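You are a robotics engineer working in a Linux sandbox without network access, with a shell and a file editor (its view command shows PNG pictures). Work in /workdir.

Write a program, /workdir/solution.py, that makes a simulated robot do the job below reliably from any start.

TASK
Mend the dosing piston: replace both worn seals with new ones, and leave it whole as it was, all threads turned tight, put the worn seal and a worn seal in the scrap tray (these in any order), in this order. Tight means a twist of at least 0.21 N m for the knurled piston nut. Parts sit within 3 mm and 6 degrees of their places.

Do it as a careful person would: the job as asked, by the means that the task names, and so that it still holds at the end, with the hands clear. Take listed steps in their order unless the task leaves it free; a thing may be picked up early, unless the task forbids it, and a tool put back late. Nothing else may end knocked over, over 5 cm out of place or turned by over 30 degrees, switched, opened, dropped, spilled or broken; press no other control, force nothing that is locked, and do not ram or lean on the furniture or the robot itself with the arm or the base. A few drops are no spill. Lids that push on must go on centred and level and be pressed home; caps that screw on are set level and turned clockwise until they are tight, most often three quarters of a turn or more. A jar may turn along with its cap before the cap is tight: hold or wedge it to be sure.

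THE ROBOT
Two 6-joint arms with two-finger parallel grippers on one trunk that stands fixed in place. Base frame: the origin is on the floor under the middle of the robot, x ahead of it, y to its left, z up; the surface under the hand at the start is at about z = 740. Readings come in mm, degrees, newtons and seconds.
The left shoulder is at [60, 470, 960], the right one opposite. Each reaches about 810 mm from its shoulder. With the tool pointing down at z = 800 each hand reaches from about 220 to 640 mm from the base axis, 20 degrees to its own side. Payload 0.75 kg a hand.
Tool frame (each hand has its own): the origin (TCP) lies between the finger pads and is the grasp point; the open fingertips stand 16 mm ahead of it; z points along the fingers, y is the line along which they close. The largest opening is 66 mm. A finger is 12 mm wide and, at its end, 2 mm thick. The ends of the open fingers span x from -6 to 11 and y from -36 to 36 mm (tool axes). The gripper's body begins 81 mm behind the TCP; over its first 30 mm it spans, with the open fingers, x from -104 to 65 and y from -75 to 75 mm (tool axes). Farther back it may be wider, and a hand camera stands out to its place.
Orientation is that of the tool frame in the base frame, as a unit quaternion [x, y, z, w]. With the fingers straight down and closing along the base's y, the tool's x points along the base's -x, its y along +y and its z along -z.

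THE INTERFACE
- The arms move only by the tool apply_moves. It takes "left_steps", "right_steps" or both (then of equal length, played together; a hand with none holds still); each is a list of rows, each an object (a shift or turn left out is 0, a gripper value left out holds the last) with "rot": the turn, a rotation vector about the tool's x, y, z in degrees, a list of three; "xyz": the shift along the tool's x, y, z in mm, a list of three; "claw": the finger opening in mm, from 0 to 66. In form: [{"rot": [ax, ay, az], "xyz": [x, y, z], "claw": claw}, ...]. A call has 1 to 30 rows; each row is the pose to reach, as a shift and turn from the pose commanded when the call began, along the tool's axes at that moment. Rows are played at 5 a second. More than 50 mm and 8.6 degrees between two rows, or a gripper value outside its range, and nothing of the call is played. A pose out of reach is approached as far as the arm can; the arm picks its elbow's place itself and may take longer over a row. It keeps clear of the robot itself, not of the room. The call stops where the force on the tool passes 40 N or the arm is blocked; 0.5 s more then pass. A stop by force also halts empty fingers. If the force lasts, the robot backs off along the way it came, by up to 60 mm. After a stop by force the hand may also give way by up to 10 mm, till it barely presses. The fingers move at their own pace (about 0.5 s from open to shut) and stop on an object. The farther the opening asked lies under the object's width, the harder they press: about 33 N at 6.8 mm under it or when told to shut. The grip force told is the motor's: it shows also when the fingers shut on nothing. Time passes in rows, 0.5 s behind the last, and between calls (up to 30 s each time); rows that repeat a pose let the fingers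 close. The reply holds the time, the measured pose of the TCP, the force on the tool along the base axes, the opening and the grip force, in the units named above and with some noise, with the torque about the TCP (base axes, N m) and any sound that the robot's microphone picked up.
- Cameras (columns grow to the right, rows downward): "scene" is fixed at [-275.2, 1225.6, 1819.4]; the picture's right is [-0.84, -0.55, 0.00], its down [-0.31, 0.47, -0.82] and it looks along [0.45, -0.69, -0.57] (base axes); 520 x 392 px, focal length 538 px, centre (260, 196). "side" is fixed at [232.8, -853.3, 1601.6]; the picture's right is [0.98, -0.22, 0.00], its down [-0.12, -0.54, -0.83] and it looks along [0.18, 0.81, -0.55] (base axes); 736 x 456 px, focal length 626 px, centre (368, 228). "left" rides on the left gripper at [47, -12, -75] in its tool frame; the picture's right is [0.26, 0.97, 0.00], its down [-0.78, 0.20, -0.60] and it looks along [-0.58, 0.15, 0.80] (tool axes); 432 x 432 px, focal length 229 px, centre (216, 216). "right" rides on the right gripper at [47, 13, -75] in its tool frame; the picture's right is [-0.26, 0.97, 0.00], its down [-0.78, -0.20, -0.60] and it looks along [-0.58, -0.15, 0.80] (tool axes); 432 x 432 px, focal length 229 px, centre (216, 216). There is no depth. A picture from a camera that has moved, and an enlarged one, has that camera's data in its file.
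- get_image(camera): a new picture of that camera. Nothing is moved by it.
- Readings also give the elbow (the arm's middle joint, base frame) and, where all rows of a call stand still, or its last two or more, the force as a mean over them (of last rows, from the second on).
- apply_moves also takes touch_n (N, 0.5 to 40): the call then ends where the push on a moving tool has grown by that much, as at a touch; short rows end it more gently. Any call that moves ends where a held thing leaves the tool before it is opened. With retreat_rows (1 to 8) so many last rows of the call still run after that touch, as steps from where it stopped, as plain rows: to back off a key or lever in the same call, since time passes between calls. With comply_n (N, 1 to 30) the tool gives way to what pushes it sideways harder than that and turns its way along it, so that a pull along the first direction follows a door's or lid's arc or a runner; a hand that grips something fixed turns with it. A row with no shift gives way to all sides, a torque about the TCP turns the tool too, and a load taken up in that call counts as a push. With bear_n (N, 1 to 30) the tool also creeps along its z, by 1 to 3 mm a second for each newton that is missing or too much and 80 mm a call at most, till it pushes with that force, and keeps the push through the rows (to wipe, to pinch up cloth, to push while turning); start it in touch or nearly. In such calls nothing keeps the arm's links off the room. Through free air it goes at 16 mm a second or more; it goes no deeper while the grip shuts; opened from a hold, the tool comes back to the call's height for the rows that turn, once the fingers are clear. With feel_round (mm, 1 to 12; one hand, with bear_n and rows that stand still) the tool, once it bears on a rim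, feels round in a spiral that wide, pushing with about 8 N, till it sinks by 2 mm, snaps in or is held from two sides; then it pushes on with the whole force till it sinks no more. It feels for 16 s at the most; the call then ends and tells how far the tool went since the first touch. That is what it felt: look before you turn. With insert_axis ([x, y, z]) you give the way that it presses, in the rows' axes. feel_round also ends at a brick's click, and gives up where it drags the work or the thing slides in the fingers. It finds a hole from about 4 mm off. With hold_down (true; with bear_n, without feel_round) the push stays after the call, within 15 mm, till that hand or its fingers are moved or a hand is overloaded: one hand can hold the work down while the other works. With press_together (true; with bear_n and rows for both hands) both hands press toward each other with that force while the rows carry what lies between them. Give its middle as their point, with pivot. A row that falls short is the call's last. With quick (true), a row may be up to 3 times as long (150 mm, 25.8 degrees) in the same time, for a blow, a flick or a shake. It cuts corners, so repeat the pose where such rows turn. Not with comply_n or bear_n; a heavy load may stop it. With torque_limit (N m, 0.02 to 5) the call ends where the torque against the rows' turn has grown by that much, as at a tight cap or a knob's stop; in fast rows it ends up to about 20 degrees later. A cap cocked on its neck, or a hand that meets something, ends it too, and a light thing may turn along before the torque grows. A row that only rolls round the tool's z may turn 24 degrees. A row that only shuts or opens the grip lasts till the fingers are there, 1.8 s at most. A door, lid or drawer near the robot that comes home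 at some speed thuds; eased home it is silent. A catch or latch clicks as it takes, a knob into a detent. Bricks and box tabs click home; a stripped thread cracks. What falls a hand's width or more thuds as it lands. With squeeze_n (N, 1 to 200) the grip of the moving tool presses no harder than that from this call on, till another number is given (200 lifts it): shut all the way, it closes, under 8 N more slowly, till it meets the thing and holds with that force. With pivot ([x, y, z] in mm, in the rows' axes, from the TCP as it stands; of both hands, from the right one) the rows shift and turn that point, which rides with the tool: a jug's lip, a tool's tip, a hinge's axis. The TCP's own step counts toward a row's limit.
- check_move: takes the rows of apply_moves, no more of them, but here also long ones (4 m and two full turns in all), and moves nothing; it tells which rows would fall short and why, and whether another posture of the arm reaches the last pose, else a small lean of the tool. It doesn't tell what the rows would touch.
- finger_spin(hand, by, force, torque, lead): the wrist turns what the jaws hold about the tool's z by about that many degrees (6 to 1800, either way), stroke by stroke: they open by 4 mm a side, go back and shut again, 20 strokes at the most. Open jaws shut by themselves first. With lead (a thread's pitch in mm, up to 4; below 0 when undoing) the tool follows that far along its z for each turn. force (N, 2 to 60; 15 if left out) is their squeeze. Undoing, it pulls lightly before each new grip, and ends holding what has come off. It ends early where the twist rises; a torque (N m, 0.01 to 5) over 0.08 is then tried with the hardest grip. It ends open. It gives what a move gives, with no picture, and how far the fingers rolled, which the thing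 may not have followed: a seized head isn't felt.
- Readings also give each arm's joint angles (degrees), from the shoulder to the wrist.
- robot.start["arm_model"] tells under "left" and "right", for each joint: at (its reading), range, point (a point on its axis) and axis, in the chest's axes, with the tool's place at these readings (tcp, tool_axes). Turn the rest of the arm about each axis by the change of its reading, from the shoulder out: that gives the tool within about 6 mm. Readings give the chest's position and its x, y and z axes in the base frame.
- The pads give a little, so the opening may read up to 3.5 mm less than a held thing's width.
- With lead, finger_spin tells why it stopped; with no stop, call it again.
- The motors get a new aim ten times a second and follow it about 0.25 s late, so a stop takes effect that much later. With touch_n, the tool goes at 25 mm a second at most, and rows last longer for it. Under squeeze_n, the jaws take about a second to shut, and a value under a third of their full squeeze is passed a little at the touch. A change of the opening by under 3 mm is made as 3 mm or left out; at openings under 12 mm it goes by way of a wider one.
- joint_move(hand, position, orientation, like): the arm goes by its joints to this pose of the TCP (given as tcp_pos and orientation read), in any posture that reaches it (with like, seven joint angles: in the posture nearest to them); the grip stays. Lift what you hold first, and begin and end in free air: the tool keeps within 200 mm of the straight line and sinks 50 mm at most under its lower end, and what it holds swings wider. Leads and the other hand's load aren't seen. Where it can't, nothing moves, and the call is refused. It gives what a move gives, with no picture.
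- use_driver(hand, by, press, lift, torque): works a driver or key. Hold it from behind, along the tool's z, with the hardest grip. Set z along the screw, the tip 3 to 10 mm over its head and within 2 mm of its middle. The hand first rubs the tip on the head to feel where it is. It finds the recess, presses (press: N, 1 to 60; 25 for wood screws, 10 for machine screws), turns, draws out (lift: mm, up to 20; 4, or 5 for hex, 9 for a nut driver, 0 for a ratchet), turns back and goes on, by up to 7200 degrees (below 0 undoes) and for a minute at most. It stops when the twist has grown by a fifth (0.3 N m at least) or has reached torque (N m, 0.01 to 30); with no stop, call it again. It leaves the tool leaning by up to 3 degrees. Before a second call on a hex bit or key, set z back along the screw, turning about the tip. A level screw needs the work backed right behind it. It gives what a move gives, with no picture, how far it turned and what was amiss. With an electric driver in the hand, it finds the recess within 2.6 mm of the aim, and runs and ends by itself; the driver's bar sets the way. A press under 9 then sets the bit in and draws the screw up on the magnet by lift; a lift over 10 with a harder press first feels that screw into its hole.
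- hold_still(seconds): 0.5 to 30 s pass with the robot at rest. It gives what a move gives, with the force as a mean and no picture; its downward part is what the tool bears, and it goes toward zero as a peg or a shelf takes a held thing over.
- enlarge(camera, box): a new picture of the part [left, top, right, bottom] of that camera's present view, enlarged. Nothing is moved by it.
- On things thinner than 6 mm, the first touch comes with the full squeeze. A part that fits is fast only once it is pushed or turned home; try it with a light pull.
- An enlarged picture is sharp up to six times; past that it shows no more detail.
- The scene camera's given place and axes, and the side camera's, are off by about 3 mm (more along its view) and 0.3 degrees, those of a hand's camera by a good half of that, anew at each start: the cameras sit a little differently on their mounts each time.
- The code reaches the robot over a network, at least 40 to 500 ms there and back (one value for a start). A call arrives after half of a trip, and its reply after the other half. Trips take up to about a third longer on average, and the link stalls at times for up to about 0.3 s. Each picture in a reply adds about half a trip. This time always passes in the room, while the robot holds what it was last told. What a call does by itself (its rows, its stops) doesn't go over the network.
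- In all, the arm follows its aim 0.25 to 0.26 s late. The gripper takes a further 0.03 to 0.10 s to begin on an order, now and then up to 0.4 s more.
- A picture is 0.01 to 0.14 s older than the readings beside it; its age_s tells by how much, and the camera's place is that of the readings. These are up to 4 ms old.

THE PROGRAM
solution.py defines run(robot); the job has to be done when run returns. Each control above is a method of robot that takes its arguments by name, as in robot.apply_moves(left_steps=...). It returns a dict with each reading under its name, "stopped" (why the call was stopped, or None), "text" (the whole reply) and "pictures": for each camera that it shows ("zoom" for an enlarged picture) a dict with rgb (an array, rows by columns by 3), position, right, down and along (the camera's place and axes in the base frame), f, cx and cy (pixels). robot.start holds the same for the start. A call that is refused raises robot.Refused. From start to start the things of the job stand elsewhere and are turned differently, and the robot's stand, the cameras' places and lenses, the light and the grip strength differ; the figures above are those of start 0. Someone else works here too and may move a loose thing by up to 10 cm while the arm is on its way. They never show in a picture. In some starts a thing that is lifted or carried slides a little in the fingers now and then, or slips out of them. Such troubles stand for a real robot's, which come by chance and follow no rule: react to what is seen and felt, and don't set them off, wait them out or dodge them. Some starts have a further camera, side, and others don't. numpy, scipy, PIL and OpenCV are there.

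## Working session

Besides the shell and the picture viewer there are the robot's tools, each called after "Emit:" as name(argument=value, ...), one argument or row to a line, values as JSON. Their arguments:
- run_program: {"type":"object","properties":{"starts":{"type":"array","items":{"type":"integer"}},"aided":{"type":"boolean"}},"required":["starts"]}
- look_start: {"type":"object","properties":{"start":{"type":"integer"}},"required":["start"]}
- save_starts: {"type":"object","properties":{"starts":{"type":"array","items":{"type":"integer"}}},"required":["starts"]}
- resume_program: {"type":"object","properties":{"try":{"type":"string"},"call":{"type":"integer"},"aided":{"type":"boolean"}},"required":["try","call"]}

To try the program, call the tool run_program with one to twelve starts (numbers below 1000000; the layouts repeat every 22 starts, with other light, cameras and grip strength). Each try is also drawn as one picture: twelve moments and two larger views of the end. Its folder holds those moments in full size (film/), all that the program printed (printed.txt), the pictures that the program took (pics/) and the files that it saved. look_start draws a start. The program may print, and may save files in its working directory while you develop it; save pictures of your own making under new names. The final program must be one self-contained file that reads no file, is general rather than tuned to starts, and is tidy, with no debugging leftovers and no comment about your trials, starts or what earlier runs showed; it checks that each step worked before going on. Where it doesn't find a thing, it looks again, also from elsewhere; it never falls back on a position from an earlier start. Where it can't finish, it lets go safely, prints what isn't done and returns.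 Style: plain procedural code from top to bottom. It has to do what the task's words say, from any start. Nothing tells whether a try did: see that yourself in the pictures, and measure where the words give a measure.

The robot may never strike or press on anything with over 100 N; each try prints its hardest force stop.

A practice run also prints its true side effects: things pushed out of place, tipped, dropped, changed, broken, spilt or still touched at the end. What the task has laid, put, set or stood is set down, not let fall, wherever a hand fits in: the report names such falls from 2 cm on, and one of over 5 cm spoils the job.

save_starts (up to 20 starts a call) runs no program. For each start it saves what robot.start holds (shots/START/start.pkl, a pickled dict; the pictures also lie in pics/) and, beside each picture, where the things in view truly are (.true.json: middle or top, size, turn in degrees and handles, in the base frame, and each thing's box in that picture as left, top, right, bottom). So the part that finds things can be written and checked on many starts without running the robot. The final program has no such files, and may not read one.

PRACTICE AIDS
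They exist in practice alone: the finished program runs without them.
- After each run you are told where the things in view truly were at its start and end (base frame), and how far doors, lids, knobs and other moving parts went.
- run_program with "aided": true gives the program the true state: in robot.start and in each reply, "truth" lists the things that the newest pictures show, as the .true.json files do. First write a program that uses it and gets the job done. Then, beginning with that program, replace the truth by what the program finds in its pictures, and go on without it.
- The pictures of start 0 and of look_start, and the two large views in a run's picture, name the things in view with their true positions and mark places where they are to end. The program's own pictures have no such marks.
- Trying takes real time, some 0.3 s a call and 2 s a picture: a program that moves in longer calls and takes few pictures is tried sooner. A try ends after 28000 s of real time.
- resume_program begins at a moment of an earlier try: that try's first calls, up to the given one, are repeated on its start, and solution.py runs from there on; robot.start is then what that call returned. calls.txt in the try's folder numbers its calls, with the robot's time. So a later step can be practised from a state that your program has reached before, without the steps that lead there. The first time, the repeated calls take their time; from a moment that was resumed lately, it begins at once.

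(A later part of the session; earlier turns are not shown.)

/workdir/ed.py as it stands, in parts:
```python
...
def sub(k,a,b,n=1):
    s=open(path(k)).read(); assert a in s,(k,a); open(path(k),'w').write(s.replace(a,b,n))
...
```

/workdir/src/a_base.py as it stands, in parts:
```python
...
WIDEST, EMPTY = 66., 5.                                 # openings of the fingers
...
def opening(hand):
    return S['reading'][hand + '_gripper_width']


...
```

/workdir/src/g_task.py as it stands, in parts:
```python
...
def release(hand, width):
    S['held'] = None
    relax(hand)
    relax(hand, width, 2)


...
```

```bash
cd /workdir && cat src/a_base.py
```

```text
"""Mends the dosing piston.

The nut is undone and the parts are parked on the table, the stack is built up again with the two new seals,
the nut is turned tight and the worn seals are laid in the scrap tray.

The arms' readings are off by some millimetres and degrees, so every place is measured with the hand's own
camera just before it is used, by fitting the outline of the thing to the picture. Units: mm, degrees, N.
"""
import functools

import cv2
import numpy as np
from scipy.spatial.transform import Rotation

UP = np.array([0., 0., 1.])
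TABLE = 740.

# The arms. Joints: waist, shoulder, elbow, forearm roll, wrist pitch, wrist roll.
SHOULDER = {'left': np.array([60., 470., 960.]), 'right': np.array([60., -470., 960.])}
UPPER_ARM, FOREARM, HAND, BEND = 305.9, 299.9, 199.9, 11.24
JOINT_MIN = np.array([-120, -60, 34, -100, 12, -171])
JOINT_MAX = np.array([120, 69, 160, 100, 122, 171])
FRICTION = np.array([.28, .75, .45, .1, .1, .28])       # how far a moving joint trails its aim
WIDEST, EMPTY = 66., 5.                                 # openings of the fingers

S = {}      # all that is known of the robot and the work


class Trouble(Exception):
    """A step that could not be done."""


# ---------------------------------------------------------------- geometry and kinematics

def turn(vector):
    return Rotation.from_rotvec(vector, degrees=True).as_matrix()


def turn_vector(R):
    return Rotation.from_matrix(R).as_rotvec(degrees=True)


def length(v):
    return np.linalg.norm(v, axis=-1)


def tilt_to(axis):
    """The shortest turn that takes the vertical to this axis."""
    side = np.cross(UP, axis)
    return turn(side / (length(side) + 1e-12) * np.degrees(np.arctan2(length(side), axis[2])))


def tilt_angle(R):
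    return np.degrees(np.arccos(np.clip(R[2, 2], -1, 1)))


def arm_axes(hand, p):
    """Outward, sideways and up, for an arm that reaches toward p."""
    out = p - SHOULDER[hand]
    return turn([0, 0, np.degrees(np.arctan2(out[1], out[0]))])


def upright(hand, p, yaw=0.):
    """Fingers down, turned by yaw from the arm's plane."""
    return arm_axes(hand, p) @ turn([0, 0, yaw]) @ turn([0, 180, 0])


def forward(hand, q):
    swing = turn([0, 0, q[0]])
    upper, fore = swing @ turn([0, q[1] + BEND, 0]), swing @ turn([0, q[1] + q[2], 0])
    R = fore @ Rotation.from_euler('ZYZ', q[3:], degrees=True).as_matrix()
    return SHOULDER[hand] + UPPER_ARM * upper[:, 2] + FOREARM * fore[:, 2] + HAND * R[:, 2], R


def inverse(hand, p, R, margin=0.):
    """The joint angles for a pose of the tool, or None where it is out of reach."""
    wrist = p - HAND * R[:, 2] - SHOULDER[hand]
    cosine = (wrist @ wrist - UPPER_ARM ** 2 - FOREARM ** 2) / (2 * UPPER_ARM * FOREARM)
    if abs(cosine) >= 1:
        return None
    bend = np.arccos(cosine)
    upper = np.arctan2(length(wrist[:2]), wrist[2]) - np.arctan2(FOREARM * np.sin(bend), UPPER_ARM + FOREARM * cosine)
    swing, upper, bend = np.degrees([np.arctan2(wrist[1], wrist[0]), upper, bend])
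    M = (turn([0, 0, swing]) @ turn([0, upper + bend, 0])).T @ R
    q = np.r_[swing, upper - BEND, bend + BEND,
              np.degrees([np.arctan2(M[1, 2], M[0, 2]), np.arccos(np.clip(M[2, 2], -1, 1)), np.arctan2(M[2, 1], -M[2, 0])])]
    room = margin * np.array([1, .3, 1, 1, 1, 1])
    return q if (q >= JOINT_MIN + room).all() and (q <= JOINT_MAX - room).all() else None


def levelling(hand, p):
    """The turn from the tool's orientation as it is read to the true one, as last measured by the camera."""
    axes = arm_axes(hand, p)
    return axes @ S['tilt'][hand] @ axes.T


def posture(hand, p, R, margin=0.):
    return inverse(hand, p - S['shift'][hand], levelling(hand, p).T @ R, margin)


def within_reach(hand, p, R, about=None, margin=1.):
    """This pose, leaning outward about a point no more than it takes to reach it."""
    about, side = p if about is None else about, arm_axes(hand, p)[:, 1]
    for lean in np.arange(0, 60, .5):
        tried = about + turn(side * -lean) @ (p - about), turn(side * -lean) @ R
        if posture(hand, *tried, margin) is not None:
            return tried
    raise Trouble('a place is out of reach')


def between(hand, q0, q1, fractions):
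    """Joint angles along the way from one posture to another, with the tool on a straight line."""
    p0, p1 = forward(hand, q0)[0], forward(hand, q1)[0]
    path = []
    for t in fractions:
        plain = q0 + t * (q1 - q0)
        q = inverse(hand, p0 + t * (p1 - p0), forward(hand, plain)[1])
        path.append(plain if q is None or abs(q[5] - plain[5]) > 90 else q)
    return path


def sag(q):
    """How far the arm's weight pulls each joint off its aim."""
    upper, fore, hand = np.sin(np.radians([q[1] + BEND, q[1] + q[2], q[1] + q[2] + q[4]])) * [UPPER_ARM, FOREARM, HAND]
    return np.array([0, (upper + .8 * fore + .2 * hand) / 360, (fore + .3 * hand) / 460, 0, hand / 670, 0])


# ---------------------------------------------------------------- moving

def call(control, **arguments):
    try:
        reply = getattr(S['robot'], control)(**arguments)
    except S['robot'].Refused as refusal:
        raise Trouble('a call was refused (%s)' % refusal)
    record(control, arguments, reply)  #D
    if 'clock' in reply:
        S['reading'] = reply
    return reply


def joint_signs(hand):
    side = -1 if hand == 'left' else 1
    return np.array([side, 1, 1, side, 1, side])


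def joints(hand):
    return np.delete(S['reading'][hand + '_joint angles'], 2) * joint_signs(hand)


def tool(hand):
    reading = S['reading']
    return np.array(reading[hand + '_tcp_pos'], float), Rotation.from_quat(reading[hand + '_orientation']).as_matrix()


def pose(hand):
    """The tool's pose as it is read, corrected by what the camera has measured."""
    p, R = tool(hand)
    return p + S['shift'][hand], levelling(hand, p) @ R


def opening(hand):
    return S['reading'][hand + '_gripper_width']


def jump(hand, q):
    """Goes to a posture through free air. After it, the motors' aim is known exactly."""
    aim = q - sag(q)
    p, R = forward(hand, aim)
    call('joint_move', hand=hand, position=p.tolist(), orientation=Rotation.from_matrix(R).as_quat().tolist(),
         like=np.insert(aim * joint_signs(hand), 2, 0).tolist())
    S['aim'][hand], S['adrift'][hand] = aim, False


def check_hold(hand):
    """If the fingers have shut farther, waits till they stop, to tell a part that has shifted in them from one that is gone."""
    held = S['held']
    if held and opening(hand) < max(held['width'] - 8, EMPTY):
        while opening(hand) < held['width'] - 1:
            held['width'] = opening(hand)
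            call('apply_moves', **{hand + '_steps': [{'claw': 0}] * 6})
        S['held'] = held if opening(hand) > EMPTY else None
        raise Trouble('the %s slipped %s the fingers' % (held['kind'], 'in' if S['held'] else 'out of'))


def send(hand, rows, aim, claw, options):
    """Plays rows that end at this aim. Tells whether all of them were played."""
    if claw is not None:
        rows = [dict(row, claw=float(claw)) for row in rows]
    reply = call('apply_moves', **{hand + '_steps': rows}, **options)
    whole = not reply['stopped'] and 'out of reach' not in reply['text']
    if whole:
        S['aim'][hand] = aim
    else:
        note('STOPPED', reply['stopped'], [t for t in reply['text'].split('\n') if 'out of reach' in t])  #D
        S['aim'][hand], S['adrift'][hand] = joints(hand) - sag(aim) * .6, True
    check_hold(hand)
    return whole


def play(hand, aims, claw=None, **options):
    """Plays a list of joint aims as rows."""
    steps, aims = zip([S['aim'][hand]] + aims, aims), []
    for q0, q1 in steps:
        (p0, R0), (p1, R1) = forward(hand, q0), forward(hand, q1)
        aims += list(np.linspace(q0, q1, int(max(length(p1 - p0) / 46, length(turn_vector(R0.T @ R1)) / 8.2)) + 2)[1:])
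    for first in range(0, len(aims), 30):
        p0, R0 = forward(hand, S['aim'][hand])
        some = aims[first:first + 30]
        rows = [{'xyz': ((p - p0) @ R0).tolist(), 'rot': turn_vector(R0.T @ R).tolist()} for p, R in (forward(hand, q) for q in some)]
        if not send(hand, rows, some[-1], claw, options):
            return False
    return True


def roll(hand, angle, claw=None, step=23.5, **options):
    """Rolls the wrist alone to this joint angle."""
    by = angle - S['aim'][hand][5]
    rows = [{'rot': [0, 0, a]} for a in np.linspace(0, by, int(abs(by) / step) + 2)[1:].tolist()]
    return send(hand, rows, np.r_[S['aim'][hand][:5], angle], claw, options)


def learn_bias(hand, heading, trust=1.):
    """After a move through free air: notes how far each motor's aim is off, by the joints that have moved and those that stuck."""
    q, slack, bias = joints(hand), .8 * FRICTION, S['bias'][hand]
    lead = S['aim'][hand] - q + sag(q)
    S['bias'][hand] = bias + trust * (np.where(heading, lead - heading * slack, np.clip(bias, lead - slack, lead + slack)) - bias)


def glide(hand, p, R, claw=None, last=1.5, fastest=32.):
    """Moves the tool along a straight line, slowing down toward its end, with sag and friction allowed for."""
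    q0, q1 = joints(hand), posture(hand, p, R)
    if q1 is None:
        raise Trouble('a pose is out of reach')
    way = max(length(p - pose(hand)[0]), 4.5 * length(q1[3:] - q0[3:]), 4.5 * length(turn_vector(R @ pose(hand)[1].T)), .1)
    left, step = [0.], last
    while left[-1] + step < way * .97:
        left.append(left[-1] + step)
        step = min(fastest, 2 * step)
    aims, heading, mark = [], np.zeros(6), q0
    for q in between(hand, q0, q1, 1 - np.array(left[::-1]) / way):
        moved = np.abs(q - mark) > .08
        heading, mark = np.where(moved, np.sign(q - mark), heading), np.where(moved, q, mark)
        aims.append(q - sag(q) + heading * FRICTION)
    done = play(hand, aims, claw)
    S['bias'][hand] = np.zeros(6)
    if length(pose(hand)[0] - p) < 5:
        learn_bias(hand, heading)
    note_move(hand, p, q1, heading, last)  #D
    return done


def nudge_aim(hand, shift, lift=0.):
    """The aim for a shift of a few millimetres. The wrist, which hardly sticks, makes the level part; the shoulder makes any rise."""
    q, step, used = joints(hand), np.zeros(6), [3, 4, 1][:len(shift)]
    rates = np.array([forward(hand, q + .1 * unit)[0] - forward(hand, q)[0] for unit in np.eye(6)[used]]) * 10
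    step[used] = np.linalg.solve(rates.T[:len(shift)], shift)
    aim = q + step - sag(q) + S['bias'][hand] + np.tanh(step / .05) * .8 * FRICTION
    aim[1] += lift and lift / rates[2, 2]
    return aim


def settle(hand, p, within, within_height):
    """Trims the tool's place, and tells whether it is about there."""
    for attempt in range(14):
        miss, q, ease = p - pose(hand)[0], joints(hand), 1 + max(0, attempt - 5) / 8
        level, high = length(miss[:2]) < within * ease, abs(miss[2]) < within_height * ease
        if level and high:
            break
        play(hand, [nudge_aim(hand, miss[:2] if high else miss)])
        learn_bias(hand, np.sign(joints(hand) - q) * (np.abs(joints(hand) - q) > .15), .5)
    note('   settled', attempt, pose(hand)[0] - p)  #D
    return length(pose(hand)[0] - p) < 2 + within_height


def creep(hand, by, firmest=8):
    """Moves the tool straight up or down in small steps, with a light force that grows where it sticks. Tells how far it went."""
    start, way, extra, gone = pose(hand)[0], np.sign(by), 0., 0.
    while (by - gone) * way > 1.5 and extra < firmest:
        play(hand, [nudge_aim(hand, np.r_[(start - pose(hand)[0])[:2], np.clip(by - gone, -3, 3)], extra * way)])
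        step = (pose(hand)[0] - start)[2] - gone
        gone, extra = gone + step, extra + 2 if step * way < .8 else max(0, extra - (step * way > 2.5))
    note('   crept', by, pose(hand)[0] - start, extra, S['reading'][hand + '_contact_force'][2])  #D
    return gone


def relax(hand, claw=None, rows=1, **options):
    """Takes all push out of the arm where it stands."""
    q = joints(hand)
    return play(hand, [q - sag(q)] * rows, claw, **options)
```

```bash
cd /workdir && cat src/f_move.py src/g_task.py
```

```text
# ---------------------------------------------------------------- getting about and taking stock

def rise(hand, height=CRUISE):
    """Goes straight up."""
    p, R = pose(hand)
    for z in (min(p[2] + 30, height), height):
        if pose(hand)[0][2] < z - 10:
            glide(hand, *within_reach(hand, np.r_[p[:2], z], R), last=12)
    if S['adrift'][hand]:
        jump(hand, joints(hand))


def travel(hand, p, R, claw=None):
    """Goes to a pose by way of the cruising height."""
    rise(hand)
    for goal, last in [(np.r_[p[:2], CRUISE], 12)] * int(p[2] < CRUISE - 30) + [(p, 3)]:
        if not glide(hand, *within_reach(hand, goal, R), claw, last):
            raise Trouble('the arm was stopped on its way')


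def withdraw(hand):
    """Takes an arm out of the way."""
    rest = SHOULDER[hand] + [200, 0, 140]
    rise(hand, LOOKOUT)
    travel(hand, rest, upright(hand, rest), WIDEST)


def lookout(hand, target, back=0., sideways=0.):
    """A place high over the target, or as near to that as the arm reaches with its fingers down."""
    out = min(length((target - SHOULDER[hand])[:2]), 510) - back
    return np.r_[(SHOULDER[hand] + arm_axes(hand, target) @ [out, sideways, 0])[:2], LOOKOUT]


def sight_piston(hand, guess):
    """Finds the piston from two lookouts, whose difference tells the error of the hand's heading. Gives its place or None."""
    stands, sights = [], []
    for back, spread, doubt in ((90, 34, 8), (0, 16, 4)):
        p = lookout(hand, guess, back)
        travel(hand, p, upright(hand, p), WIDEST)
        if hand not in S['aligned']:
            align_camera(hand)
        guess = measure(hand, look(hand, guess + UP * 20, 40 + spread), piston_shape(S['count']), guess, spread, doubt)
        if guess is None:
            return None
        stands.append(pose(hand)[0])
        sights.append(guess - stands[-1])
    heading = np.degrees(np.angle(complex(*(stands[1] - stands[0])[:2]) / complex(*(sights[0] - sights[1])[:2])))
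    correction = turn([0, 0, np.clip(heading, -8, 8)])
    S['tilt'][hand] = correction @ S['tilt'][hand]
    note('  heading', hand, heading, stands[1] + correction @ sights[1])  #D
    return stands[1] + correction @ sights[1]


def activate(hand):
    """Only one arm is over the table at a time."""
    for other in SHOULDER:
        if other != hand and S['active'] in (other, None):
            withdraw(other)
    S['active'] = hand


def take_turn(hand):
    """Lets this hand work. At its first turn it finds its bearings by the piston."""
    activate(hand)
    if hand not in S['aligned']:
        place = sight_piston(hand, S['piston'])
        if place is not None:
            S['shift'][hand] += S['piston'] - place
            note('  shift', hand, S['shift'][hand])  #D


def find_piston():
    """Picks out the piston in the fixed cameras' pictures, or failing that from elsewhere, and makes sure with a hand's camera."""
    fixed = [camera for camera in ('scene', 'side') if camera in S['robot'].start['pictures']]
    pictures = [S['robot'].start['pictures'][camera] for camera in fixed]
    for searcher, y in (('left', 250), ('right', -250), ('left', 0), (None, None)):
        candidates = [candidate for picture in pictures for candidate in piston_candidates(picture)]
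        for _, guess in peaks(np.array([c[1] for c in candidates]), np.array([c[0] for c in candidates]), 2, 30):
            hand = min(SHOULDER, key=lambda arm: length(guess - SHOULDER[arm]))
            note('candidate', _, guess, hand)  #D
            activate(hand)
            S['worker'], S['piston'] = hand, sight_piston(hand, guess)
            if S['piston'] is not None:
                return
        if searcher:
            activate(searcher)
            travel(searcher, np.array([330, y, 1080]), turn([0, 180, 0]), WIDEST)
            pictures = [look(searcher)] + [call('get_image', camera=camera)['pictures'][camera] for camera in fixed]
    raise Trouble('the piston is not found')


def see_piston(hand, recount=False):
    """Measures the piston's place from close above, and counts the parts on it if they are in doubt."""
    S['tilt'][hand] = S.get('piston_tilt', S['tilt'][hand])
    for yaw in (0, 70, -70):
        top = S['piston'] + UP * STUD
        travel(hand, top + UP * 36, upright(hand, top, yaw), WIDEST)
        picture = look(hand, top - UP * 14, 45)
        if recount:
            S['count'], S['gap'] = stack_in(picture)
        place = measure(hand, picture, piston_shape(S['count'], S['gap']), S['piston'], 6)
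        if place is not None:
            S['piston'], S['piston_tilt'] = place, S['tilt'][hand]
            return
    raise Trouble('the piston is not seen as it should be')


def loose_kinds():
    """The parts that have to lie somewhere on the table."""
    kinds = WORN_STACK + ['new seal'] * 2
    for kind in stack()[:S['count']] + ([S['held']['kind']] if S['held'] else []):
        if kind in kinds:
            kinds.remove(kind)
    return kinds


def survey(hand):
    """Maps the table round the piston: the leaflet, the tray, the loose parts and the free spots."""
    kinds, pictures = loose_kinds(), []
    for back, sideways in ((0, 0), (70, 120), (70, -120)):
        p = lookout(hand, S['piston'], back, sideways)
        for yaw in (-120, 0, 120):
            travel(hand, p, upright(hand, p, yaw))
            pictures.append(without_held(hand, look(hand)))
        bare, paper = table_cells(pictures)
        S['leaflet'], S['tray'] = leaflet_in(bare, paper), tray_in(pictures) or S['tray']
        if S['tray']:
            S['loose'] = parts_in(pictures, bare, kinds)
            if sum(part['quality'] > .66 for part in S['loose']) == len(kinds):
                break
    if not S['tray']:
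        raise Trouble('the scrap tray is not found')
    S['spots'], S['bare'] = free_spots(bare), S['bare'] | bare
    note_survey(pictures, bare, paper)  #D


def back_off(hand):
    """Frees the hand and goes up. A held part comes along, unless it sits on the spindle and does not follow a light pull."""
    p = pose(hand)[0]
    if p[2] < CRUISE - 10:
        if not S['held'] or length((p - S['piston'])[:2]) < 25 and creep(hand, 10) < FREE:
            release(hand, max(opening(hand), 56))
    rise(hand)


def clear_spindle(hand):
    """Takes the part that was in the fingers last, if it hangs askew on the spindle."""
    kind, S['last'], top = S['last'], None, S['piston'] + UP * STUD
    if kind:
        S['tilt'][hand] = S['piston_tilt']
        travel(hand, top + UP * 36, upright(hand, top), WIDEST)
        found = see_askew(hand, kind, S['piston'] + UP * (entry_height(kind) + 2), 6, (22, 38), .68)
        if found:
            take_askew(hand, kind, *found)
            raise Trouble('the %s hung askew on the spindle' % kind)


def take_stock():
    """Finds out how things stand, at the start and after any trouble. It ends with empty hands."""
    if S['piston'] is None:
        find_piston()
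    back_off(S['active'])
    if S['held']:
        survey(S['active'])
        park(S['active'])
    take_turn(S['worker'])
    clear_spindle(S['worker'])
    see_piston(S['worker'], recount=True)
    survey(S['worker'])


# ---------------------------------------------------------------- taking and leaving parts

def grasp(hand, kind, grip, p):
    """Brings the open fingers to p, shuts them, gently if the part is soft, and checks by their opening that they hold it."""
    if not settle(hand, p, .9, 1.8 if kind == 'nut' else 1.3):
        raise Trouble('the fingers do not get round the ' + kind)
    soft = kind == 'new seal' or kind == 'worn seal' and p[2] < S['piston'][2] - FLANGE / 2
    outer, bore, _ = PARTS[kind]
    relax(hand, 0, 9 if soft else 4, squeeze_n=5 if soft else 200)
    note('  shut', kind, opening(hand), S['reading'][hand + '_finger_force'], pose(hand)[0] - p)  #D
    if not -7 < opening(hand) - (outer - bore + 4 if by_wall(grip) else 2 * outer) < 1.5:
        raise Trouble('the fingers did not shut on the ' + kind)
    S['held'], S['last'] = {'kind': kind, 'meant': grip, 'grip': grip, 'width': opening(hand), 'baulked': False}, kind


def release(hand, width):
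    S['held'] = None
    relax(hand)
    relax(hand, width, 2)


def take_askew(hand, kind, middle, axes, face=UP):
    """Takes a tilted part across its level diameter, leaning toward the face that is to come up.

    The grip that is noted sets it down near enough to flat for it to settle so."""
    (outer, _, height), pad, end = PARTS[kind], np.array([3.5, 0, 9]), np.sign(axes[:, 2] @ face)
    x, y, z = end * axes[:, 2] @ arm_axes(hand, middle)
    heading, tilt = np.degrees([np.arctan2(y, x), np.arccos(z)])
    ways = [(best_way(hand, kind, middle, [(pad, grip_for(kind, side * lean)[1])], [yaw]), max(0, tilt - lean - 45) ** 2 / 15)
            for lean in range(0, 40, 4) for side, yaw in ((-1, heading), (1, heading % 360 - 180))]
    way = cheapest(dict(way, cost=way['cost'] + extra) for way, extra in ways)
    note_way('askew', kind, way)  #D
    if way['cost'] == np.inf:
        raise Trouble('there is no way to take the tilted ' + kind)
    travel(hand, *holding_pose(hand, middle + UP * 40, way['grip'], way['yaw']), wide_for(kind, way['grip'], middle))
    middle, axes, quality = fit(look(hand, middle, 45), part_shape(kind, -height / 2), middle, axes, [12, 12, 6, 8, 8, 8])
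    note('  again', middle - way['place'], tilt_angle(axes), quality)  #D
    if quality < GOOD:
        raise Trouble('the tilted %s is not seen' % kind)
    p, R = within_reach(hand, *holding_pose(hand, middle, way['grip'], way['yaw']))
    glide(hand, p + UP, R)
    x, _, z = -end * axes[:, 2] @ R
    rest = np.clip(np.arctan2(x, z), -np.pi / 4, np.pi / 4)
    axis = grip_for(kind, np.degrees(np.arctan2(x, z) - rest))[1]
    grasp(hand, kind, (pad - axis * (outer * abs(np.sin(rest)) + height / 2 * np.cos(rest)), axis), p)


def find_part(hand, part):
    """Measures a loose part from above. One that doesn't lie flat is taken, to be parked anew."""
    if not see_part(hand, part, 22):
        found = see_askew(hand, part['kind'], part['place'] + UP * .8 * PARTS[part['kind']][0], 22, (20, 40, 65, 90), .55)
        if not found:
            S['missed'].append(part)
            raise Trouble('the %s is not where it was' % part['kind'])
        take_askew(hand, part['kind'], *found, part.get('face', UP))
        raise Trouble('the %s lay askew' % part['kind'])


def pick_up(part, grips):
    """Takes a part from the table with one of these grips. It is measured twice on the way down."""
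    kind = part['kind']
    for _ in range(3):
        planned, way = part['place'], taking_way(kind, part['place'], grips)
        note_way('pick', kind, way)  #D
        if way['cost'] == np.inf:
            raise Trouble('there is no way to take the ' + kind)
        hand, grip, yaw = way['hand'], way['grip'], way['yaw']
        take_turn(hand)
        travel(hand, *holding_pose(hand, planned + UP * HOVER, grip, yaw), wide_for(kind, grip, planned))
        find_part(hand, part)
        if length((part['place'] - planned)[:2]) < max(5, way['room'] - 8) and reaches(hand, *holding_pose(hand, part['place'], grip, yaw), 2):
            break
    S['failed'].append(way)
    glide(hand, *within_reach(hand, *holding_pose(hand, part['place'] + UP * 16, grip, yaw)), last=3)
    if not see_part(hand, part, 5):
        raise Trouble('the %s is not where it was' % kind)
    p, R = within_reach(hand, *holding_pose(hand, part['place'], grip, yaw))
    glide(hand, p + UP, R)
    grasp(hand, kind, grip, p)
    S['failed'].pop()
    S['loose'] = [other for other in S['loose'] if other is not part]
    return hand


def fetch(kind, parts):
    """Takes the one of these parts that is hardest to get at. If no grip that suits its next use reaches it, it is moved first."""
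    if not parts:
        raise Trouble('the %s is not found' % kind)
    grips, any_grips, S['last'] = next_grips(kind), all_grips(kind), None
    cost, part = max(((taking_way(kind, part['place'], grips)['cost'], part) for part in parts), key=lambda pair: pair[0])
    if cost > 150 and taking_way(kind, part['place'], any_grips)['cost'] + 80 < cost:
        park(pick_up(part, any_grips))
        part = S['loose'][-1]
    return pick_up(part, grips)


def look_past(hand, place, yaw):
    """Goes to where the camera sees a place past the held part."""
    R = upright(hand, place, yaw)
    travel(hand, *within_reach(hand, np.r_[place[:2], CRUISE] - R[:, 0] * 30, R, place))


def set_down(hand, place, yaw):
    """Lowers the held part till it stands at this place, and lets go. A part that is stopped early at a second place too hangs low."""
    held = S['held']
    p, R = holding_pose(hand, place, held['meant'], yaw)
    glide(hand, *within_reach(hand, p + UP * 30, R), last=3)
    glide(hand, *within_reach(hand, p + UP * 6, R), last=2, fastest=8)
    creep(hand, p[2] - 12 - pose(hand)[0][2], 6)
    note('  down', pose(hand)[0] - p)  #D
    if pose(hand)[0][2] > p[2] + 8 and not held['baulked']:
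        S['shunned'].append(place)
        held['baulked'] = True
        raise Trouble('the %s does not come to stand' % held['kind'])
    p, R = pose(hand)
    S['loose'].append({'kind': held['kind'], 'place': np.r_[(p + R @ held['meant'][0])[:2], place[2]]})
    release(hand, wide_for(held['kind'], held['meant'], place))
    S['last'] = None


def park(hand):
    """Sets the held part down on a free spot of the table."""
    held = S['held']
    rise(hand)
    way = parking_way(hand, held['kind'], held['meant'], next_grips(held['kind']))
    note_way('park', held['kind'], way)  #D
    if way['cost'] == np.inf:
        raise Trouble('there is no free spot on the table')
    look_past(hand, way['place'], way['yaw'])
    picture = without_held(hand, look(hand, way['place'], 90))
    near = grid_points(way['place'], 50, CELL, way['place'][2]).reshape(-1, 3)
    near = near[length(near - way['place']) < 50]
    note('  spot', [ring_scores(picture, kind, near).max().round(2) for kind in {part['kind'] for part in S['loose']}])  #D
    if any(ring_scores(picture, kind, near).max() > .62 for kind in {part['kind'] for part in S['loose']}):
        raise Trouble('a part lies on the spot that was free')
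    travel(hand, *holding_pose(hand, way['place'] + UP * HOVER, held['meant'], way['yaw']))
    set_down(hand, way['place'], way['yaw'])


# ---------------------------------------------------------------- the nut

def nut_pose(hand, place, angle):
    """The pose for a grip on the nut with the wrist at this angle."""
    return within_reach(hand, *holding_pose(hand, place, grip_for('nut'), -angle), place + UP * 8)


def twist(hand):
    return -np.array(S['reading'][hand + '_ft_torque']) @ tool(hand)[1][:, 2]


def grip_nut(hand, angle):
    """Rolls the open hand to this angle, measures the nut's height, centres on it and shuts."""
    roll(hand, angle, 42)
    seat = S['piston'] + UP * SEATS[4]
    guess = seat + UP * S['gap']
    place, _, quality = fit(look(hand, guess + UP * 12, 30), part_shape('nut'), guess, np.eye(3), [4, 4, 4, 2, 2, 0])
    note('  nut', place - seat, quality, pose(hand)[0] - seat, np.degrees(pose(hand)[1][:2, 2]))  #D
    if quality < GOOD:
        raise Trouble('the nut is not seen')
    S['gap'] = place[2] - seat[2]
    p, R = nut_pose(hand, place, angle)
    if length(R[:, 2] - pose(hand)[1][:, 2]) > .03:
        glide(hand, p, R)
    grasp(hand, 'nut', grip_for('nut'), p)


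def reach_nut(hand, angle):
    see_piston(hand)
    p, R = nut_pose(hand, S['piston'] + UP * (SEATS[4] + S['gap']), angle)
    glide(hand, *within_reach(hand, np.r_[p[:2], pose(hand)[0][2]], R), last=8)
    glide(hand, p, R, 50)


def undo_nut(hand):
    """Turns the nut off stroke by stroke, and ends holding it."""
    reach_nut(hand, STROKE)
    for _ in range(14):
        grip_nut(hand, STROKE)
        roll(hand, -STROKE)
        note('  undone', joints(hand)[5], twist(hand), opening(hand))  #D
        S['gap'] += PITCH * STROKE / 180
        if S['gap'] > 6.5 and creep(hand, 10) > FREE:
            S['count'], S['gap'] = 4, 0.
            return
        release(hand, 42)
    raise Trouble('the nut does not come off')


def start_nut(hand):
    """Gives the nut its first turn on the thread, and tells whether it then holds against a light pull."""
    roll(hand, STROKE)
    note('  started', twist(hand))  #D
    if creep(hand, 10) > FREE:
        glide(hand, pose(hand)[0] + UP * 8, pose(hand)[1])
        return False
    p, R = pose(hand)
    S['count'], S['gap'] = 5, (p + R @ S['held']['grip'][0] - S['piston'])[2] - SEATS[4]
    release(hand, 42)
    return True


def turn_over(hand):
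    """The nut's faces look alike, but it takes the thread one way round only. Sets it on its side, to be laid on its other face."""
    park(hand)
    hand = pick_up(S['loose'][-1], dict.fromkeys(SHOULDER, [grip_for('nut', lean) for lean in (40, 44)]))
    (base, axis), (outer, _, height) = S['held']['grip'], PARTS['nut']
    side = grip_for('nut', lean_of((base, axis)) - 78)[1]
    S['held']['meant'] = (base + axis * height / 2 - side * outer, side)
    park(hand)
    S['loose'][-1]['face'] = -pose(hand)[1] @ axis


def turn_home(hand, drag, before):
    """One stroke on the nut, in steps that shrink as it comes home. Gives the greatest twist that the wrist's motor felt."""
    angle, most = -STROKE, 0.
    grip_nut(hand, angle)
    while angle < STROKE and most < TIGHT:
        angle = min(STROKE, angle + (2 * STROKE if S['gap'] > 2.5 else 46 if max(most, before) < .12 else 15))
        roll(hand, angle)
        felt = twist(hand) - drag
        note('  turn', angle, joints(hand)[5], felt, opening(hand))  #D
        if felt < most - .1:
            break
        most = max(most, felt)
    release(hand, 42)
    S['gap'] -= PITCH * (angle + STROKE) / 360
    return most


def tighten(hand):
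    reach_nut(hand, -STROKE)
    roll(hand, -STROKE - 10)
    roll(hand, -STROKE)
    drag, most = twist(hand), 0.
    note('  drag', drag)  #D
    for _ in range(14):
        before, most = most, turn_home(hand, drag, most)
        if most >= TIGHT or min(most, before) >= TIGHT_ENOUGH:
            if S['gap'] > 1.5:
                undo_nut(hand)
                raise Trouble('the nut was stuck before it was home')
            S['gap'], S['tight'] = 0., True
            print('The nut is tight with %.2f N m.' % most)
            return
    grip_nut(hand, 0)
    if creep(hand, 10) > FREE:
        S['count'], S['gap'] = 4, 0.
        return turn_over(hand)
    raise Trouble('the nut does not get tight')


# ---------------------------------------------------------------- the stack

def take_off(hand):
    """Lifts the top part off the piston."""
    see_piston(hand)
    kind, seat = WORN_STACK[S['count'] - 1], SEATS[S['count'] - 1]
    grip = min(piston_grips(kind)[hand], key=lean_of)
    p, R = holding_pose(hand, S['piston'] + UP * seat, grip, 0)
    glide(hand, p + UP, R, WIDEST)
    grasp(hand, kind, grip, p)
    p = pose(hand)[0] + UP * (STUD + 5 - seat)
    glide(hand, *within_reach(hand, p, R, margin=0), last=5, fastest=6)
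    if pose(hand)[0][2] < p[2] - 5:
        raise Trouble('the %s does not come off' % kind)
    S['count'] -= 1


def line_up(hand):
    """Measures the held part and the spindle in one picture from the side, then holds the part level over the spindle."""
    held, point, S['tilt'][hand] = S['held'], S['piston'] + UP * 35, S['piston_tilt']
    meant, R = held['meant'], holding_pose(hand, point, held['meant'], 0)[1]
    travel(hand, *within_reach(hand, point - R @ [37, 0, 64], R, point))
    picture = measure_held(hand, look(hand, point + (pose(hand)[0] - point) * .5, 60))
    place = measure(hand, picture, piston_shape(S['count']), S['piston'], 8, 3)
    if place is None:
        raise Trouble('the piston is not seen as it should be')
    if held['kind'] == 'nut' and (length(held['grip'][1] - meant[1]) > .1 or length((held['grip'][0] - meant[0])[:2]) > 3):
        raise Trouble('the nut lies askew in the fingers')
    S['piston'] = place
    glide(hand, *entry_pose(hand, STUD + 12), last=5)


def entry_pose(hand, height):
    place = S['piston'] + UP * height
    return within_reach(hand, *holding_pose(hand, place, S['held']['grip'], 0), place)


def spindle_masked(picture, base):
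    """The picture with what stands of the spindle over this height masked."""
    spindle = [(12, SLEEVE)] * int(base < SLEEVE) + [(4.9, base), (4.9, STUD)]
    return masked(picture, np.vstack([circle(*c)[:, :3] for c in spindle]) + S['piston']) if base < STUD else picture


def see_through(hand, height):
    """Measures the held part just over the spindle, and the piston past it and through its bore."""
    held, picture = S['held'], look(hand, S['piston'] + UP * (height + 4), 42)
    measure_held(hand, spindle_masked(picture, height + 4 + PARTS[held['kind']][2]))
    (p, R), (outer, bore, thick), shape = pose(hand), PARTS[held['kind']], piston_shape(S['count'])
    centre, tilt = p + R @ held['grip'][0], tilt_to(R @ held['grip'][1])
    points, eye = (shape['edges'][:, :3] + S['piston'] - centre) @ tilt, (picture['position'] - centre) @ tilt
    shape['edges'] = shape['edges'][~hidden(points, eye, {'rings': [(outer + 1.2, bore - .6, 0, thick)]})]
    place, tilt, quality = fit(picture, shape, S['piston'], np.eye(3), [3.5, 3.5, 1.5, 1, 1, 0])
    note('  through', place - S['piston'], turn_vector(tilt)[:2], quality)  #D
    if quality > GOOD:
        S['piston'] = np.r_[(place + tilt[:, 2] * height)[:2], S['piston'][2]]


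def has_entered(hand, height):
    """Tells whether the held part is down to this height on the spindle. A seal can give way in its gentle grip, so it is measured."""
    (p, R), held = pose(hand), S['held']
    base = (p + R @ held['grip'][0] - S['piston'])[2]
    if base < height and held['kind'] == 'new seal':
        measure_held(hand, spindle_masked(look(hand, S['piston'] + UP * (base + 8), 42), base + PARTS['new seal'][2]))
        return (p + R @ held['grip'][0] - S['piston'])[2] < height + 2 and (R @ held['grip'][1])[2] > np.cos(np.radians(10))
    return base < height


def put_on(hand):
    """Puts the held part on the piston. Before each try, its bore and the spindle are measured from close by.

    Tells whether it is on: a nut that goes over the stud twice and does not take is not."""
    kind, refusals = S['held']['kind'], 0
    height, depth = entry_height(kind), {'nut': 1, 'follower plate': 4}.get(kind, 5.2)
    line_up(hand)
    for offset in ([0, 0], [0, 0], [1.2, 0], [-.6, 1], [-.6, -1]):
        glide(hand, *entry_pose(hand, height + 4), fastest=32 if kind == 'nut' else 8)
        see_through(hand, height)
        p, R = entry_pose(hand, height)
        if length(turn_vector(R @ pose(hand)[1].T)) > 2.5:
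            glide(hand, p + UP * 4, R)
        settle(hand, p + np.r_[offset, 4], .5, 3.)
        creep(hand, p[2] - max(depth, 3) - 3.5 - pose(hand)[0][2])
        note('  entered', pose(hand)[0] - p)  #D
        deep = pose(hand)[0][2] < p[2] - 3
        if not has_entered(hand, height - depth):
            glide(hand, p + UP * 11, R, last=5)
        elif kind != 'nut':
            push_home(hand, R)
            return True
        elif start_nut(hand):
            return True
        elif deep and refusals:
            return False
        else:
            refusals += deep
    raise Trouble('the %s does not go onto the spindle' % kind)


def push_home(hand, R):
    """Slides the held part down the spindle to its seat, and lets go."""
    held = S['held']
    seated = (S['piston'] - R @ held['grip'][0])[2] + SEATS[S['count']]
    creep(hand, max(-9, seated - pose(hand)[0][2]))
    for depth in (1, 6):
        if pose(hand)[0][2] > seated + 1.5:
            glide(hand, np.r_[pose(hand)[0][:2], seated - depth], R, last=2, fastest=5)
    note('  seated', pose(hand)[0][2] - seated, S['reading'][hand + '_contact_force'])  #D
    if pose(hand)[0][2] > seated + 5:
        raise Trouble('the %s does not go home' % held['kind'])
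    release(hand, WIDEST)
    S['count'] += 1


def strip_piston():
    hand = S['worker']
    while not S['stripped']:
        checkpoint('strip %d' % S['count'])  #D
        if S['count'] == 0:
            see_piston(hand, recount=True)
            S['stripped'] = S['count'] == 0
        else:
            (undo_nut if S['count'] == 5 else take_off)(hand)
            park(hand)


def build_piston():
    while not S['tight']:
        checkpoint('build %d' % S['count'])  #D
        if S['count'] == 5:
            tighten(S['worker'])
            continue
        kind, count = NEW_STACK[S['count']], S['count']
        hand = fetch(kind, [part for part in S['loose'] if part['kind'] == kind])
        if not put_on(hand):
            turn_over(hand)
            continue
        see_piston(hand, recount=True)
        if S['count'] != count + 1:
            raise Trouble('the %s is not seen on the piston' % kind)


# ---------------------------------------------------------------- the tray, and the whole job

def unscrapped():
    """The worn seals but for those that have been laid in the tray."""
    seals = [part for part in S['loose'] if part['kind'] == 'worn seal']
    for place in S['laid']:
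        laid = min((part for part in seals if in_tray(part['place'])), key=lambda part: length(part['place'] - place), default=None)
        seals = [part for part in seals if part is not laid]
    return seals


def see_tray(hand):
    """Measures the tray's rim, seen past the held part."""
    centre, axes = S['tray']
    place, turned, quality = fit(without_held(hand, look(hand)), tray_shape(), centre, axes, [14, 14, 3, .5, .5, 6])
    note('  tray rim', place - centre, turn_vector(turned @ axes.T), quality)  #D
    if quality < GOOD:
        raise Trouble('the tray is not where it was')
    S['tray'] = np.r_[place[:2], centre[2]], tilt_to(turned[:, 2]).T @ turned


def scrap_seals():
    """Lays the worn seals in the tray. For one that has fallen into it, one try is made to take it again and lay it properly."""
    while unscrapped():
        checkpoint('scrap')  #D
        fallen = [part for part in unscrapped() if in_tray(part['place'])][:1]
        S['laid'] += [part['place'] for part in fallen]
        hand = fetch('worn seal', fallen or unscrapped())
        grip = S['held']['grip']
        rise(hand)
        look_past(hand, S['tray'][0], tray_way(hand, [grip]).get('yaw', 0))
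        see_tray(hand)
        way = tray_way(hand, [grip])
        note_way('tray', 'worn seal', way)  #D
        if way['cost'] == np.inf:
            raise Trouble('there is no way into the tray')
        spot = (way['place'] - S['tray'][0]) @ S['tray'][1]
        travel(hand, *holding_pose(hand, way['place'] + UP * HOVER, grip, way['yaw']))
        see_tray(hand)
        hook('tray', hand)  #D
        set_down(hand, S['tray'][0] + S['tray'][1] @ spot, way['yaw'])
        S['laid'].append(S['loose'][-1]['place'])


def undone():
    """What is still to be done, as far as is known."""
    scrapped = [part for part in S['loose'] if part['kind'] == 'worn seal' and in_tray(part['place'])]
    steps = (('taking the worn seals off', S['stripped']), ('building the piston up with new seals', S['stripped'] and S['count'] == 5),
             ('tightening the nut', S['tight']), ('laying both worn seals in the scrap tray', len(scrapped) == 2 and not unscrapped()))
    return [step for step, done in steps if not done]


def let_go():
    """Sets down whatever is still held, and takes the arm away."""
    for step in (back_off, park, withdraw):
        try:
            if S['active'] and (S['held'] or step is not park):
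                step(S['active'])
        except Trouble as trouble:
            print('Trouble in letting go: %s.' % trouble)


def run(robot):
    S.update(robot=robot, reading=robot.start, active=None, aligned=set(), held=None, camera={}, aim={},
             adrift={hand: True for hand in SHOULDER},
             bias={hand: np.zeros(6) for hand in SHOULDER}, tilt={hand: np.eye(3) for hand in SHOULDER}, shift={hand: np.zeros(3) for hand in SHOULDER},
             piston=None, count=5, gap=0., stripped=False, tight=False, tray=None, last=None,
             bare=False, loose=[], shunned=[], failed=[], missed=[], laid=[])
    skip = resumed(robot)  #D
    for hand in SHOULDER:
        if skip: break  #D
        p, R = tool(hand)
        S['camera'][hand], S['aim'][hand] = placed(robot.start['pictures'][hand], -p @ R, R.T), joints(hand)
    for _ in range(ROUNDS):
        try:
            if skip: skip = False  #D
            else:  #D
                pass  #D
                take_stock()  #D
            stop_early()  #D
#F          take_stock()
            if not undone():
                break
            strip_piston()
            build_piston()
            scrap_seals()
        except (Trouble, np.linalg.LinAlgError) as trouble:
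            print('Trouble: %s. Taking stock again.' % trouble)
            note('TROUBLE', trouble)  #D
        except Early: break  #D
        except Exception: dump(); raise  #D
    let_go()
    print('Not done: %s.' % ', '.join(undone()) if undone() else 'The piston is mended and the worn seals are in the scrap tray.')
    dump()  #D
```

```bash
cd /workdir && cat ed.py && python3 - <<'E'
from ed import *
sub(F, "release(hand, max(opening(hand), 56))", "release(hand, np.clip(opening(hand), 56, WIDEST))")
E
grep -n "np.clip(opening" src/f_move.py; cat src/e_plan.py; cat b1.sh final.py
```

```text
import re
FILES={'A':'a_base','B':'b_fit','C':'c_look','D':'d_spot','E':'e_plan','F':'f_move','G':'g_task','Z':'z_debug'}
def path(k): return '/workdir/src/%s.py'%FILES[k]
def sub(k,a,b,n=1):
    s=open(path(k)).read(); assert a in s,(k,a); open(path(k),'w').write(s.replace(a,b,n))
def func(k,name,new):
    s=open(path(k)).read(); m=re.search(r'^def %s\(.*?(?=\n\n\n|\n*\Z)'%name,s,re.S|re.M); assert m,name
    new=new.strip('\n')
    s=s[:m.start()]+new+s[m.end():] if new else (s[:m.start()]+s[m.end()+3:] if m.end()+3<len(s) else s[:m.start()-2])
    open(path(k),'w').write(s)


# ---------------------------------------------------------------- reach and room

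CRUISE, LOOKOUT = 922., 1035.       # heights at which the hand clears the piston, and the leaflet too
HOVER = 55.
SLIGHT_LEANS, ALL_LEANS = range(-8, 15, 2), range(-28, 45, 2)


def box_points(xs, ys, zs):
    return np.stack(np.meshgrid(*[np.linspace(a, b, int((b - a) / 12) + 2) for a, b in (xs, ys, zs)]), -1).reshape(-1, 3)


@functools.cache
def hand_points(hand, width):
    """Points all over the gripper, in the tool's frame: rail, its plate, camera, bracket, motor, wrist and fingers."""
    camera = (-27, -2) if hand == 'left' else (2, 27)
    points = [box_points(*box) for box in (
        ((-20, 20), (-75, 75), (-100, -76)), ((-30, 30), (-50, 50), (-100, -92)), ((20, 66), camera, (-93, -71)),
        ((-110, -30), (-25, 25), (-137, -96)), ((-25, 25), (-19, 19), (-135, -100)), ((-30, 30), (-30, 30), (-200, -135)))]
    for side in (-1, 1):
        corners = finger_corners(width, side)
        points += [np.linspace(corners[k], corners[k + 4], 8) for k in range(8)] + [corners[8:] * [.7, 1, 1.25]]
    return np.vstack(points)


def clearance(points, target):
    """The least distance from these points to the robot's platform, the table and the things on it, but for one at the target."""
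    height = points[:, 2] - (S['piston'][2] - FLANGE)
    posts = [(55, 8), (39, 37), (25, FLANGE + SEATS[min(S['count'], 4)]), (12, FLANGE + SLEEVE), (15 if S['count'] == 5 else 5, FLANGE + SEATS[5])]
    posts = [(S['piston'], radius, top) for radius, top in posts]
    posts += [(part['place'], PARTS[part['kind']][0], 17) for part in S['loose'] if length((part['place'] - target)[:2]) > 15]
    gaps = [np.maximum(length(points[:, :2] - place[:2]) - radius, height - top) for place, radius, top in posts]
    gaps.append(np.where(length((points - target)[:, :2]) > 60, height, np.inf))
    centre, axes = S['tray']
    gaps.append(np.maximum(np.abs((np.abs((points - centre) @ axes[:, :2]) - TRAY_HALF + 1.5).max(1)) - 1.5, height - TRAY_RIM))
    foot, axes, half = S['leaflet']
    behind, sideways = ((points - foot) @ axes[:, :2]).T
    gaps.append(np.max([.3 * height - behind, np.abs(sideways) - half, height - 270], 0))
    gaps.append(np.maximum(points[:, 0] - 182, np.abs(height - 73) - 22))
    return np.min(gaps)


def grip_for(kind, lean=0., side=0):
    """Where a part's base and its axis lie in the tool's frame when it is taken with this lean: across it, or by its wall on one side."""
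    (outer, bore, height), sine, cosine = PARTS[kind], np.sin(np.radians(lean)), np.cos(np.radians(lean))
    axis, pad = np.array([-sine, 0, -cosine]), np.array([1 if kind == 'nut' else 3.5, side * (outer + bore) / 2, 11.5])
    return pad - axis * (2.5 + .32 * height + 3 * abs(sine)) + abs(side) * 6 * sine * np.array([cosine, 0, -sine]), axis


def by_wall(grip):
    return abs(grip[0][1]) > 12


def lean_of(grip):
    return np.degrees(np.arccos(min(1, -grip[1][2])))


def holding_pose(hand, place, grip, yaw):
    """The pose in which a part that is held with this grip stands level at this place."""
    R = upright(hand, place, yaw)
    R = tilt_to(R @ grip[1]).T @ R
    return place - R @ grip[0], R


def wide_for(kind, grip, place):
    """The opening of the fingers before and after this grip on a part at this place."""
    return 33 if by_wall(grip) else min(56 if in_tray(place) else WIDEST, 2 * PARTS[kind][0] + 20)


def reaches(hand, p, R, margin):
    """Tells whether the arm can go straight down to this pose, and a little farther."""
    return length(p - HAND * R[:, 2] - SHOULDER[hand]) < 640 and all(posture(hand, p + up * UP, R, margin) is not None for up in (-5, 30))


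def best_way(hand, kind, place, grips, yaws=range(-150, 151, 10)):
    """The easiest way to take or leave a part at this place, with its cost, which is endless if there is no room or reach."""
    failed = [way['yaw'] for way in S['failed'] if way['hand'] == hand and length(way['place'] - place) < 25]
    ways = [(3 * lean_of(grip) + 90 * by_wall(grip) + .15 * abs(yaw) + 80 * sum(abs(yaw - other) < 35 for other in failed), grip, yaw)
            for grip in grips for yaw in yaws]
    best = {'cost': np.inf}
    for cost, grip, yaw in sorted(ways, key=lambda way: way[0]):
        if cost >= best['cost']:
            break
        p, R = holding_pose(hand, place, grip, yaw)
        if not reaches(hand, p, R, 4):
            continue
        body = hand_points(hand, wide_for(kind, grip, place))
        room = clearance(body @ R.T + p, place)
        for up in (HOVER / 2, HOVER, 2 * HOVER) if room > 3 else ():
            above, turned = within_reach(hand, p + up * UP, R)
            room = min(room, clearance(body @ turned.T + above, place))
        cost += 10 * max(0, 20 - room) + 15 * max(0, 8 - room)
        if room > 3 and cost < best['cost']:
            best = {'cost': cost, 'hand': hand, 'place': place, 'grip': grip, 'yaw': yaw, 'room': room}
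    return best


def cheapest(ways):
    return min([{'cost': np.inf}] + list(ways), key=lambda way: way['cost'])


def piston_grips(kind):
    """The grips with which the working hand can put this part on the piston."""
    hand, top = S['worker'], S['piston'] + UP * (STUD + 5)
    grips = [grip_for(kind, lean) for lean in SLIGHT_LEANS]
    grips = [grip for grip in grips if posture(hand, *holding_pose(hand, top, grip, 0), 1) is not None] or grips[-1:]
    return {hand: [min(grips, key=lean_of)] if kind == 'nut' else grips}


def tray_spots():
    """The ends of the tray and its middle, each with a cost that is high where a seal would come to lie on another."""
    centre, axes = S['tray']
    spots = []
    for along in (-28, 28, 0):
        spot = centre + axes @ [along, 0, TRAY_FLOOR]
        nearest = min([np.inf] + [length((part['place'] - spot)[:2]) for part in S['loose'] if in_tray(part['place'])])
        spots.append((spot + UP * 11, 300 + 5 * nearest) if nearest < 49 else (spot, 300 * (along == 0)))
    return spots


def tray_way(hand, grips):
    ways = [(best_way(hand, 'worn seal', spot, grips), extra) for spot, extra in tray_spots()]
    return cheapest(dict(way, cost=way['cost'] + extra) for way, extra in ways)


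def tray_grips():
    """The grips with which each hand can lay a worn seal in the tray about as well as can be."""
    grips = [grip_for('worn seal', lean) for lean in ALL_LEANS[::2]]
    costs = {hand: [tray_way(hand, [grip])['cost'] for grip in grips] for hand in SHOULDER}
    limit = min(min(row) for row in costs.values()) + 70
    return {hand: [grip for grip, cost in zip(grips, costs[hand]) if cost < limit] for hand in SHOULDER}


def all_grips(kind):
    sides = (0, -1, 1) if PARTS[kind][1] > 10 else (0,)
    return dict.fromkeys(SHOULDER, [grip_for(kind, lean, side) for side in sides for lean in ALL_LEANS])


def next_grips(kind):
    return tray_grips() if kind == 'worn seal' else piston_grips(kind)


def taking_way(kind, place, grips):
    """The easiest way to take a part with one of the grips that are listed for each hand."""
    ways = [best_way(hand, kind, place, grips[hand]) for hand in grips]
    return cheapest(dict(way, cost=way['cost'] + 60 * (way.get('hand') != S['active'])) for way in ways)


def parking_way(hand, kind, grip, grips):
    """The way to a free spot of the table where this grip can leave a part, and one of those grips can take it again."""
    spots, room = S['spots']
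    for part in S['loose']:
        room = np.minimum(room, length(spots[:, :2] - part['place'][:2]) - PARTS[part['kind']][0])
    for place in S['shunned']:
        room = np.minimum(room, length(spots[:, :2] - place[:2]))
    away = length(spots[:, :2] - S['piston'][:2])
    reach = np.max([length(spots[:, :2] - SHOULDER[arm][:2]) for arm in (hand, min(grips, key=lambda arm: -len(grips[arm])))], 0)
    costs = 6 * np.maximum(0, 55 - room) + 2 * np.maximum(0, 125 - away) + np.maximum(0, reach - 560) + .15 * away
    best, count, S['count'] = {'cost': np.inf}, S['count'], len(NEW_STACK)
    for score, spot in peaks(spots, np.where((room > 36) & (away > 85), 1000 - costs, 0), 40, 18):
        if 1000 - score + 3 * lean_of(grip) < best['cost']:
            way = best_way(hand, kind, spot, [grip])
            if 1000 - score + way['cost'] < best['cost']:
                again = min(1000, cheapest(best_way(arm, kind, spot, grips[arm]) for arm in grips)['cost'])
                best = cheapest([best, dict(way, cost=1000 - score + way['cost'] + again)])
    S['count'] = count
    return best
./build.sh src/a_base.py src/b_fit.py src/c_look.py src/d_spot.py src/e_plan.py src/f_move.py src/g_task.py src/z_debug.py
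import re,ast,sys
names=['a_base','b_fit','c_look','d_spot','e_plan','f_move','g_task']
out=[]
for n in names:
    for l in open('src/%s.py'%n).read().split('\n')[:-1]:
        if l.rstrip().endswith('#D'): continue
        if l.startswith('#F'): l='  '+l[2:]
        out.append(l)
s='\n'.join(out)+'\n'
t=ast.parse(s)
# undefined / unused names
import builtins
defined=set(dir(builtins)); used=set()
for n in ast.walk(t):
    if isinstance(n,(ast.FunctionDef,ast.ClassDef)): defined.add(n.name)
    elif isinstance(n,ast.Name):
        (used if isinstance(n.ctx,ast.Load) else defined).add(n.id)
    elif isinstance(n,ast.arg): defined.add(n.arg)
    elif isinstance(n,(ast.Import,ast.ImportFrom)):
        for a in n.names: defined.add(a.asname or a.name)
    elif isinstance(n,ast.ExceptHandler) and n.name: defined.add(n.name)
print('undefined',used-defined,'unused',defined-used-set(dir(builtins)))
for f in ast.walk(t):
    if isinstance(f,ast.FunctionDef):
        st={n.id for n in ast.walk(f) if isinstance(n,ast.Name) and isinstance(n.ctx,ast.Store)}|{a.arg for a in f.args.args}
        ld={n.id for n in ast.walk(f) if isinstance(n,ast.Name) and isinstance(n.ctx,ast.Load)}
        if st-ld-{'_'}: print('  unused in',f.name,st-ld-{'_'})
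open('solution.py','w').write(s); print(len(out),'lines, longest',max(map(len,out)))Traceback (most recent call last):
  File "<stdin>", line 2, in <module>
NameError: name 'F' is not defined
```

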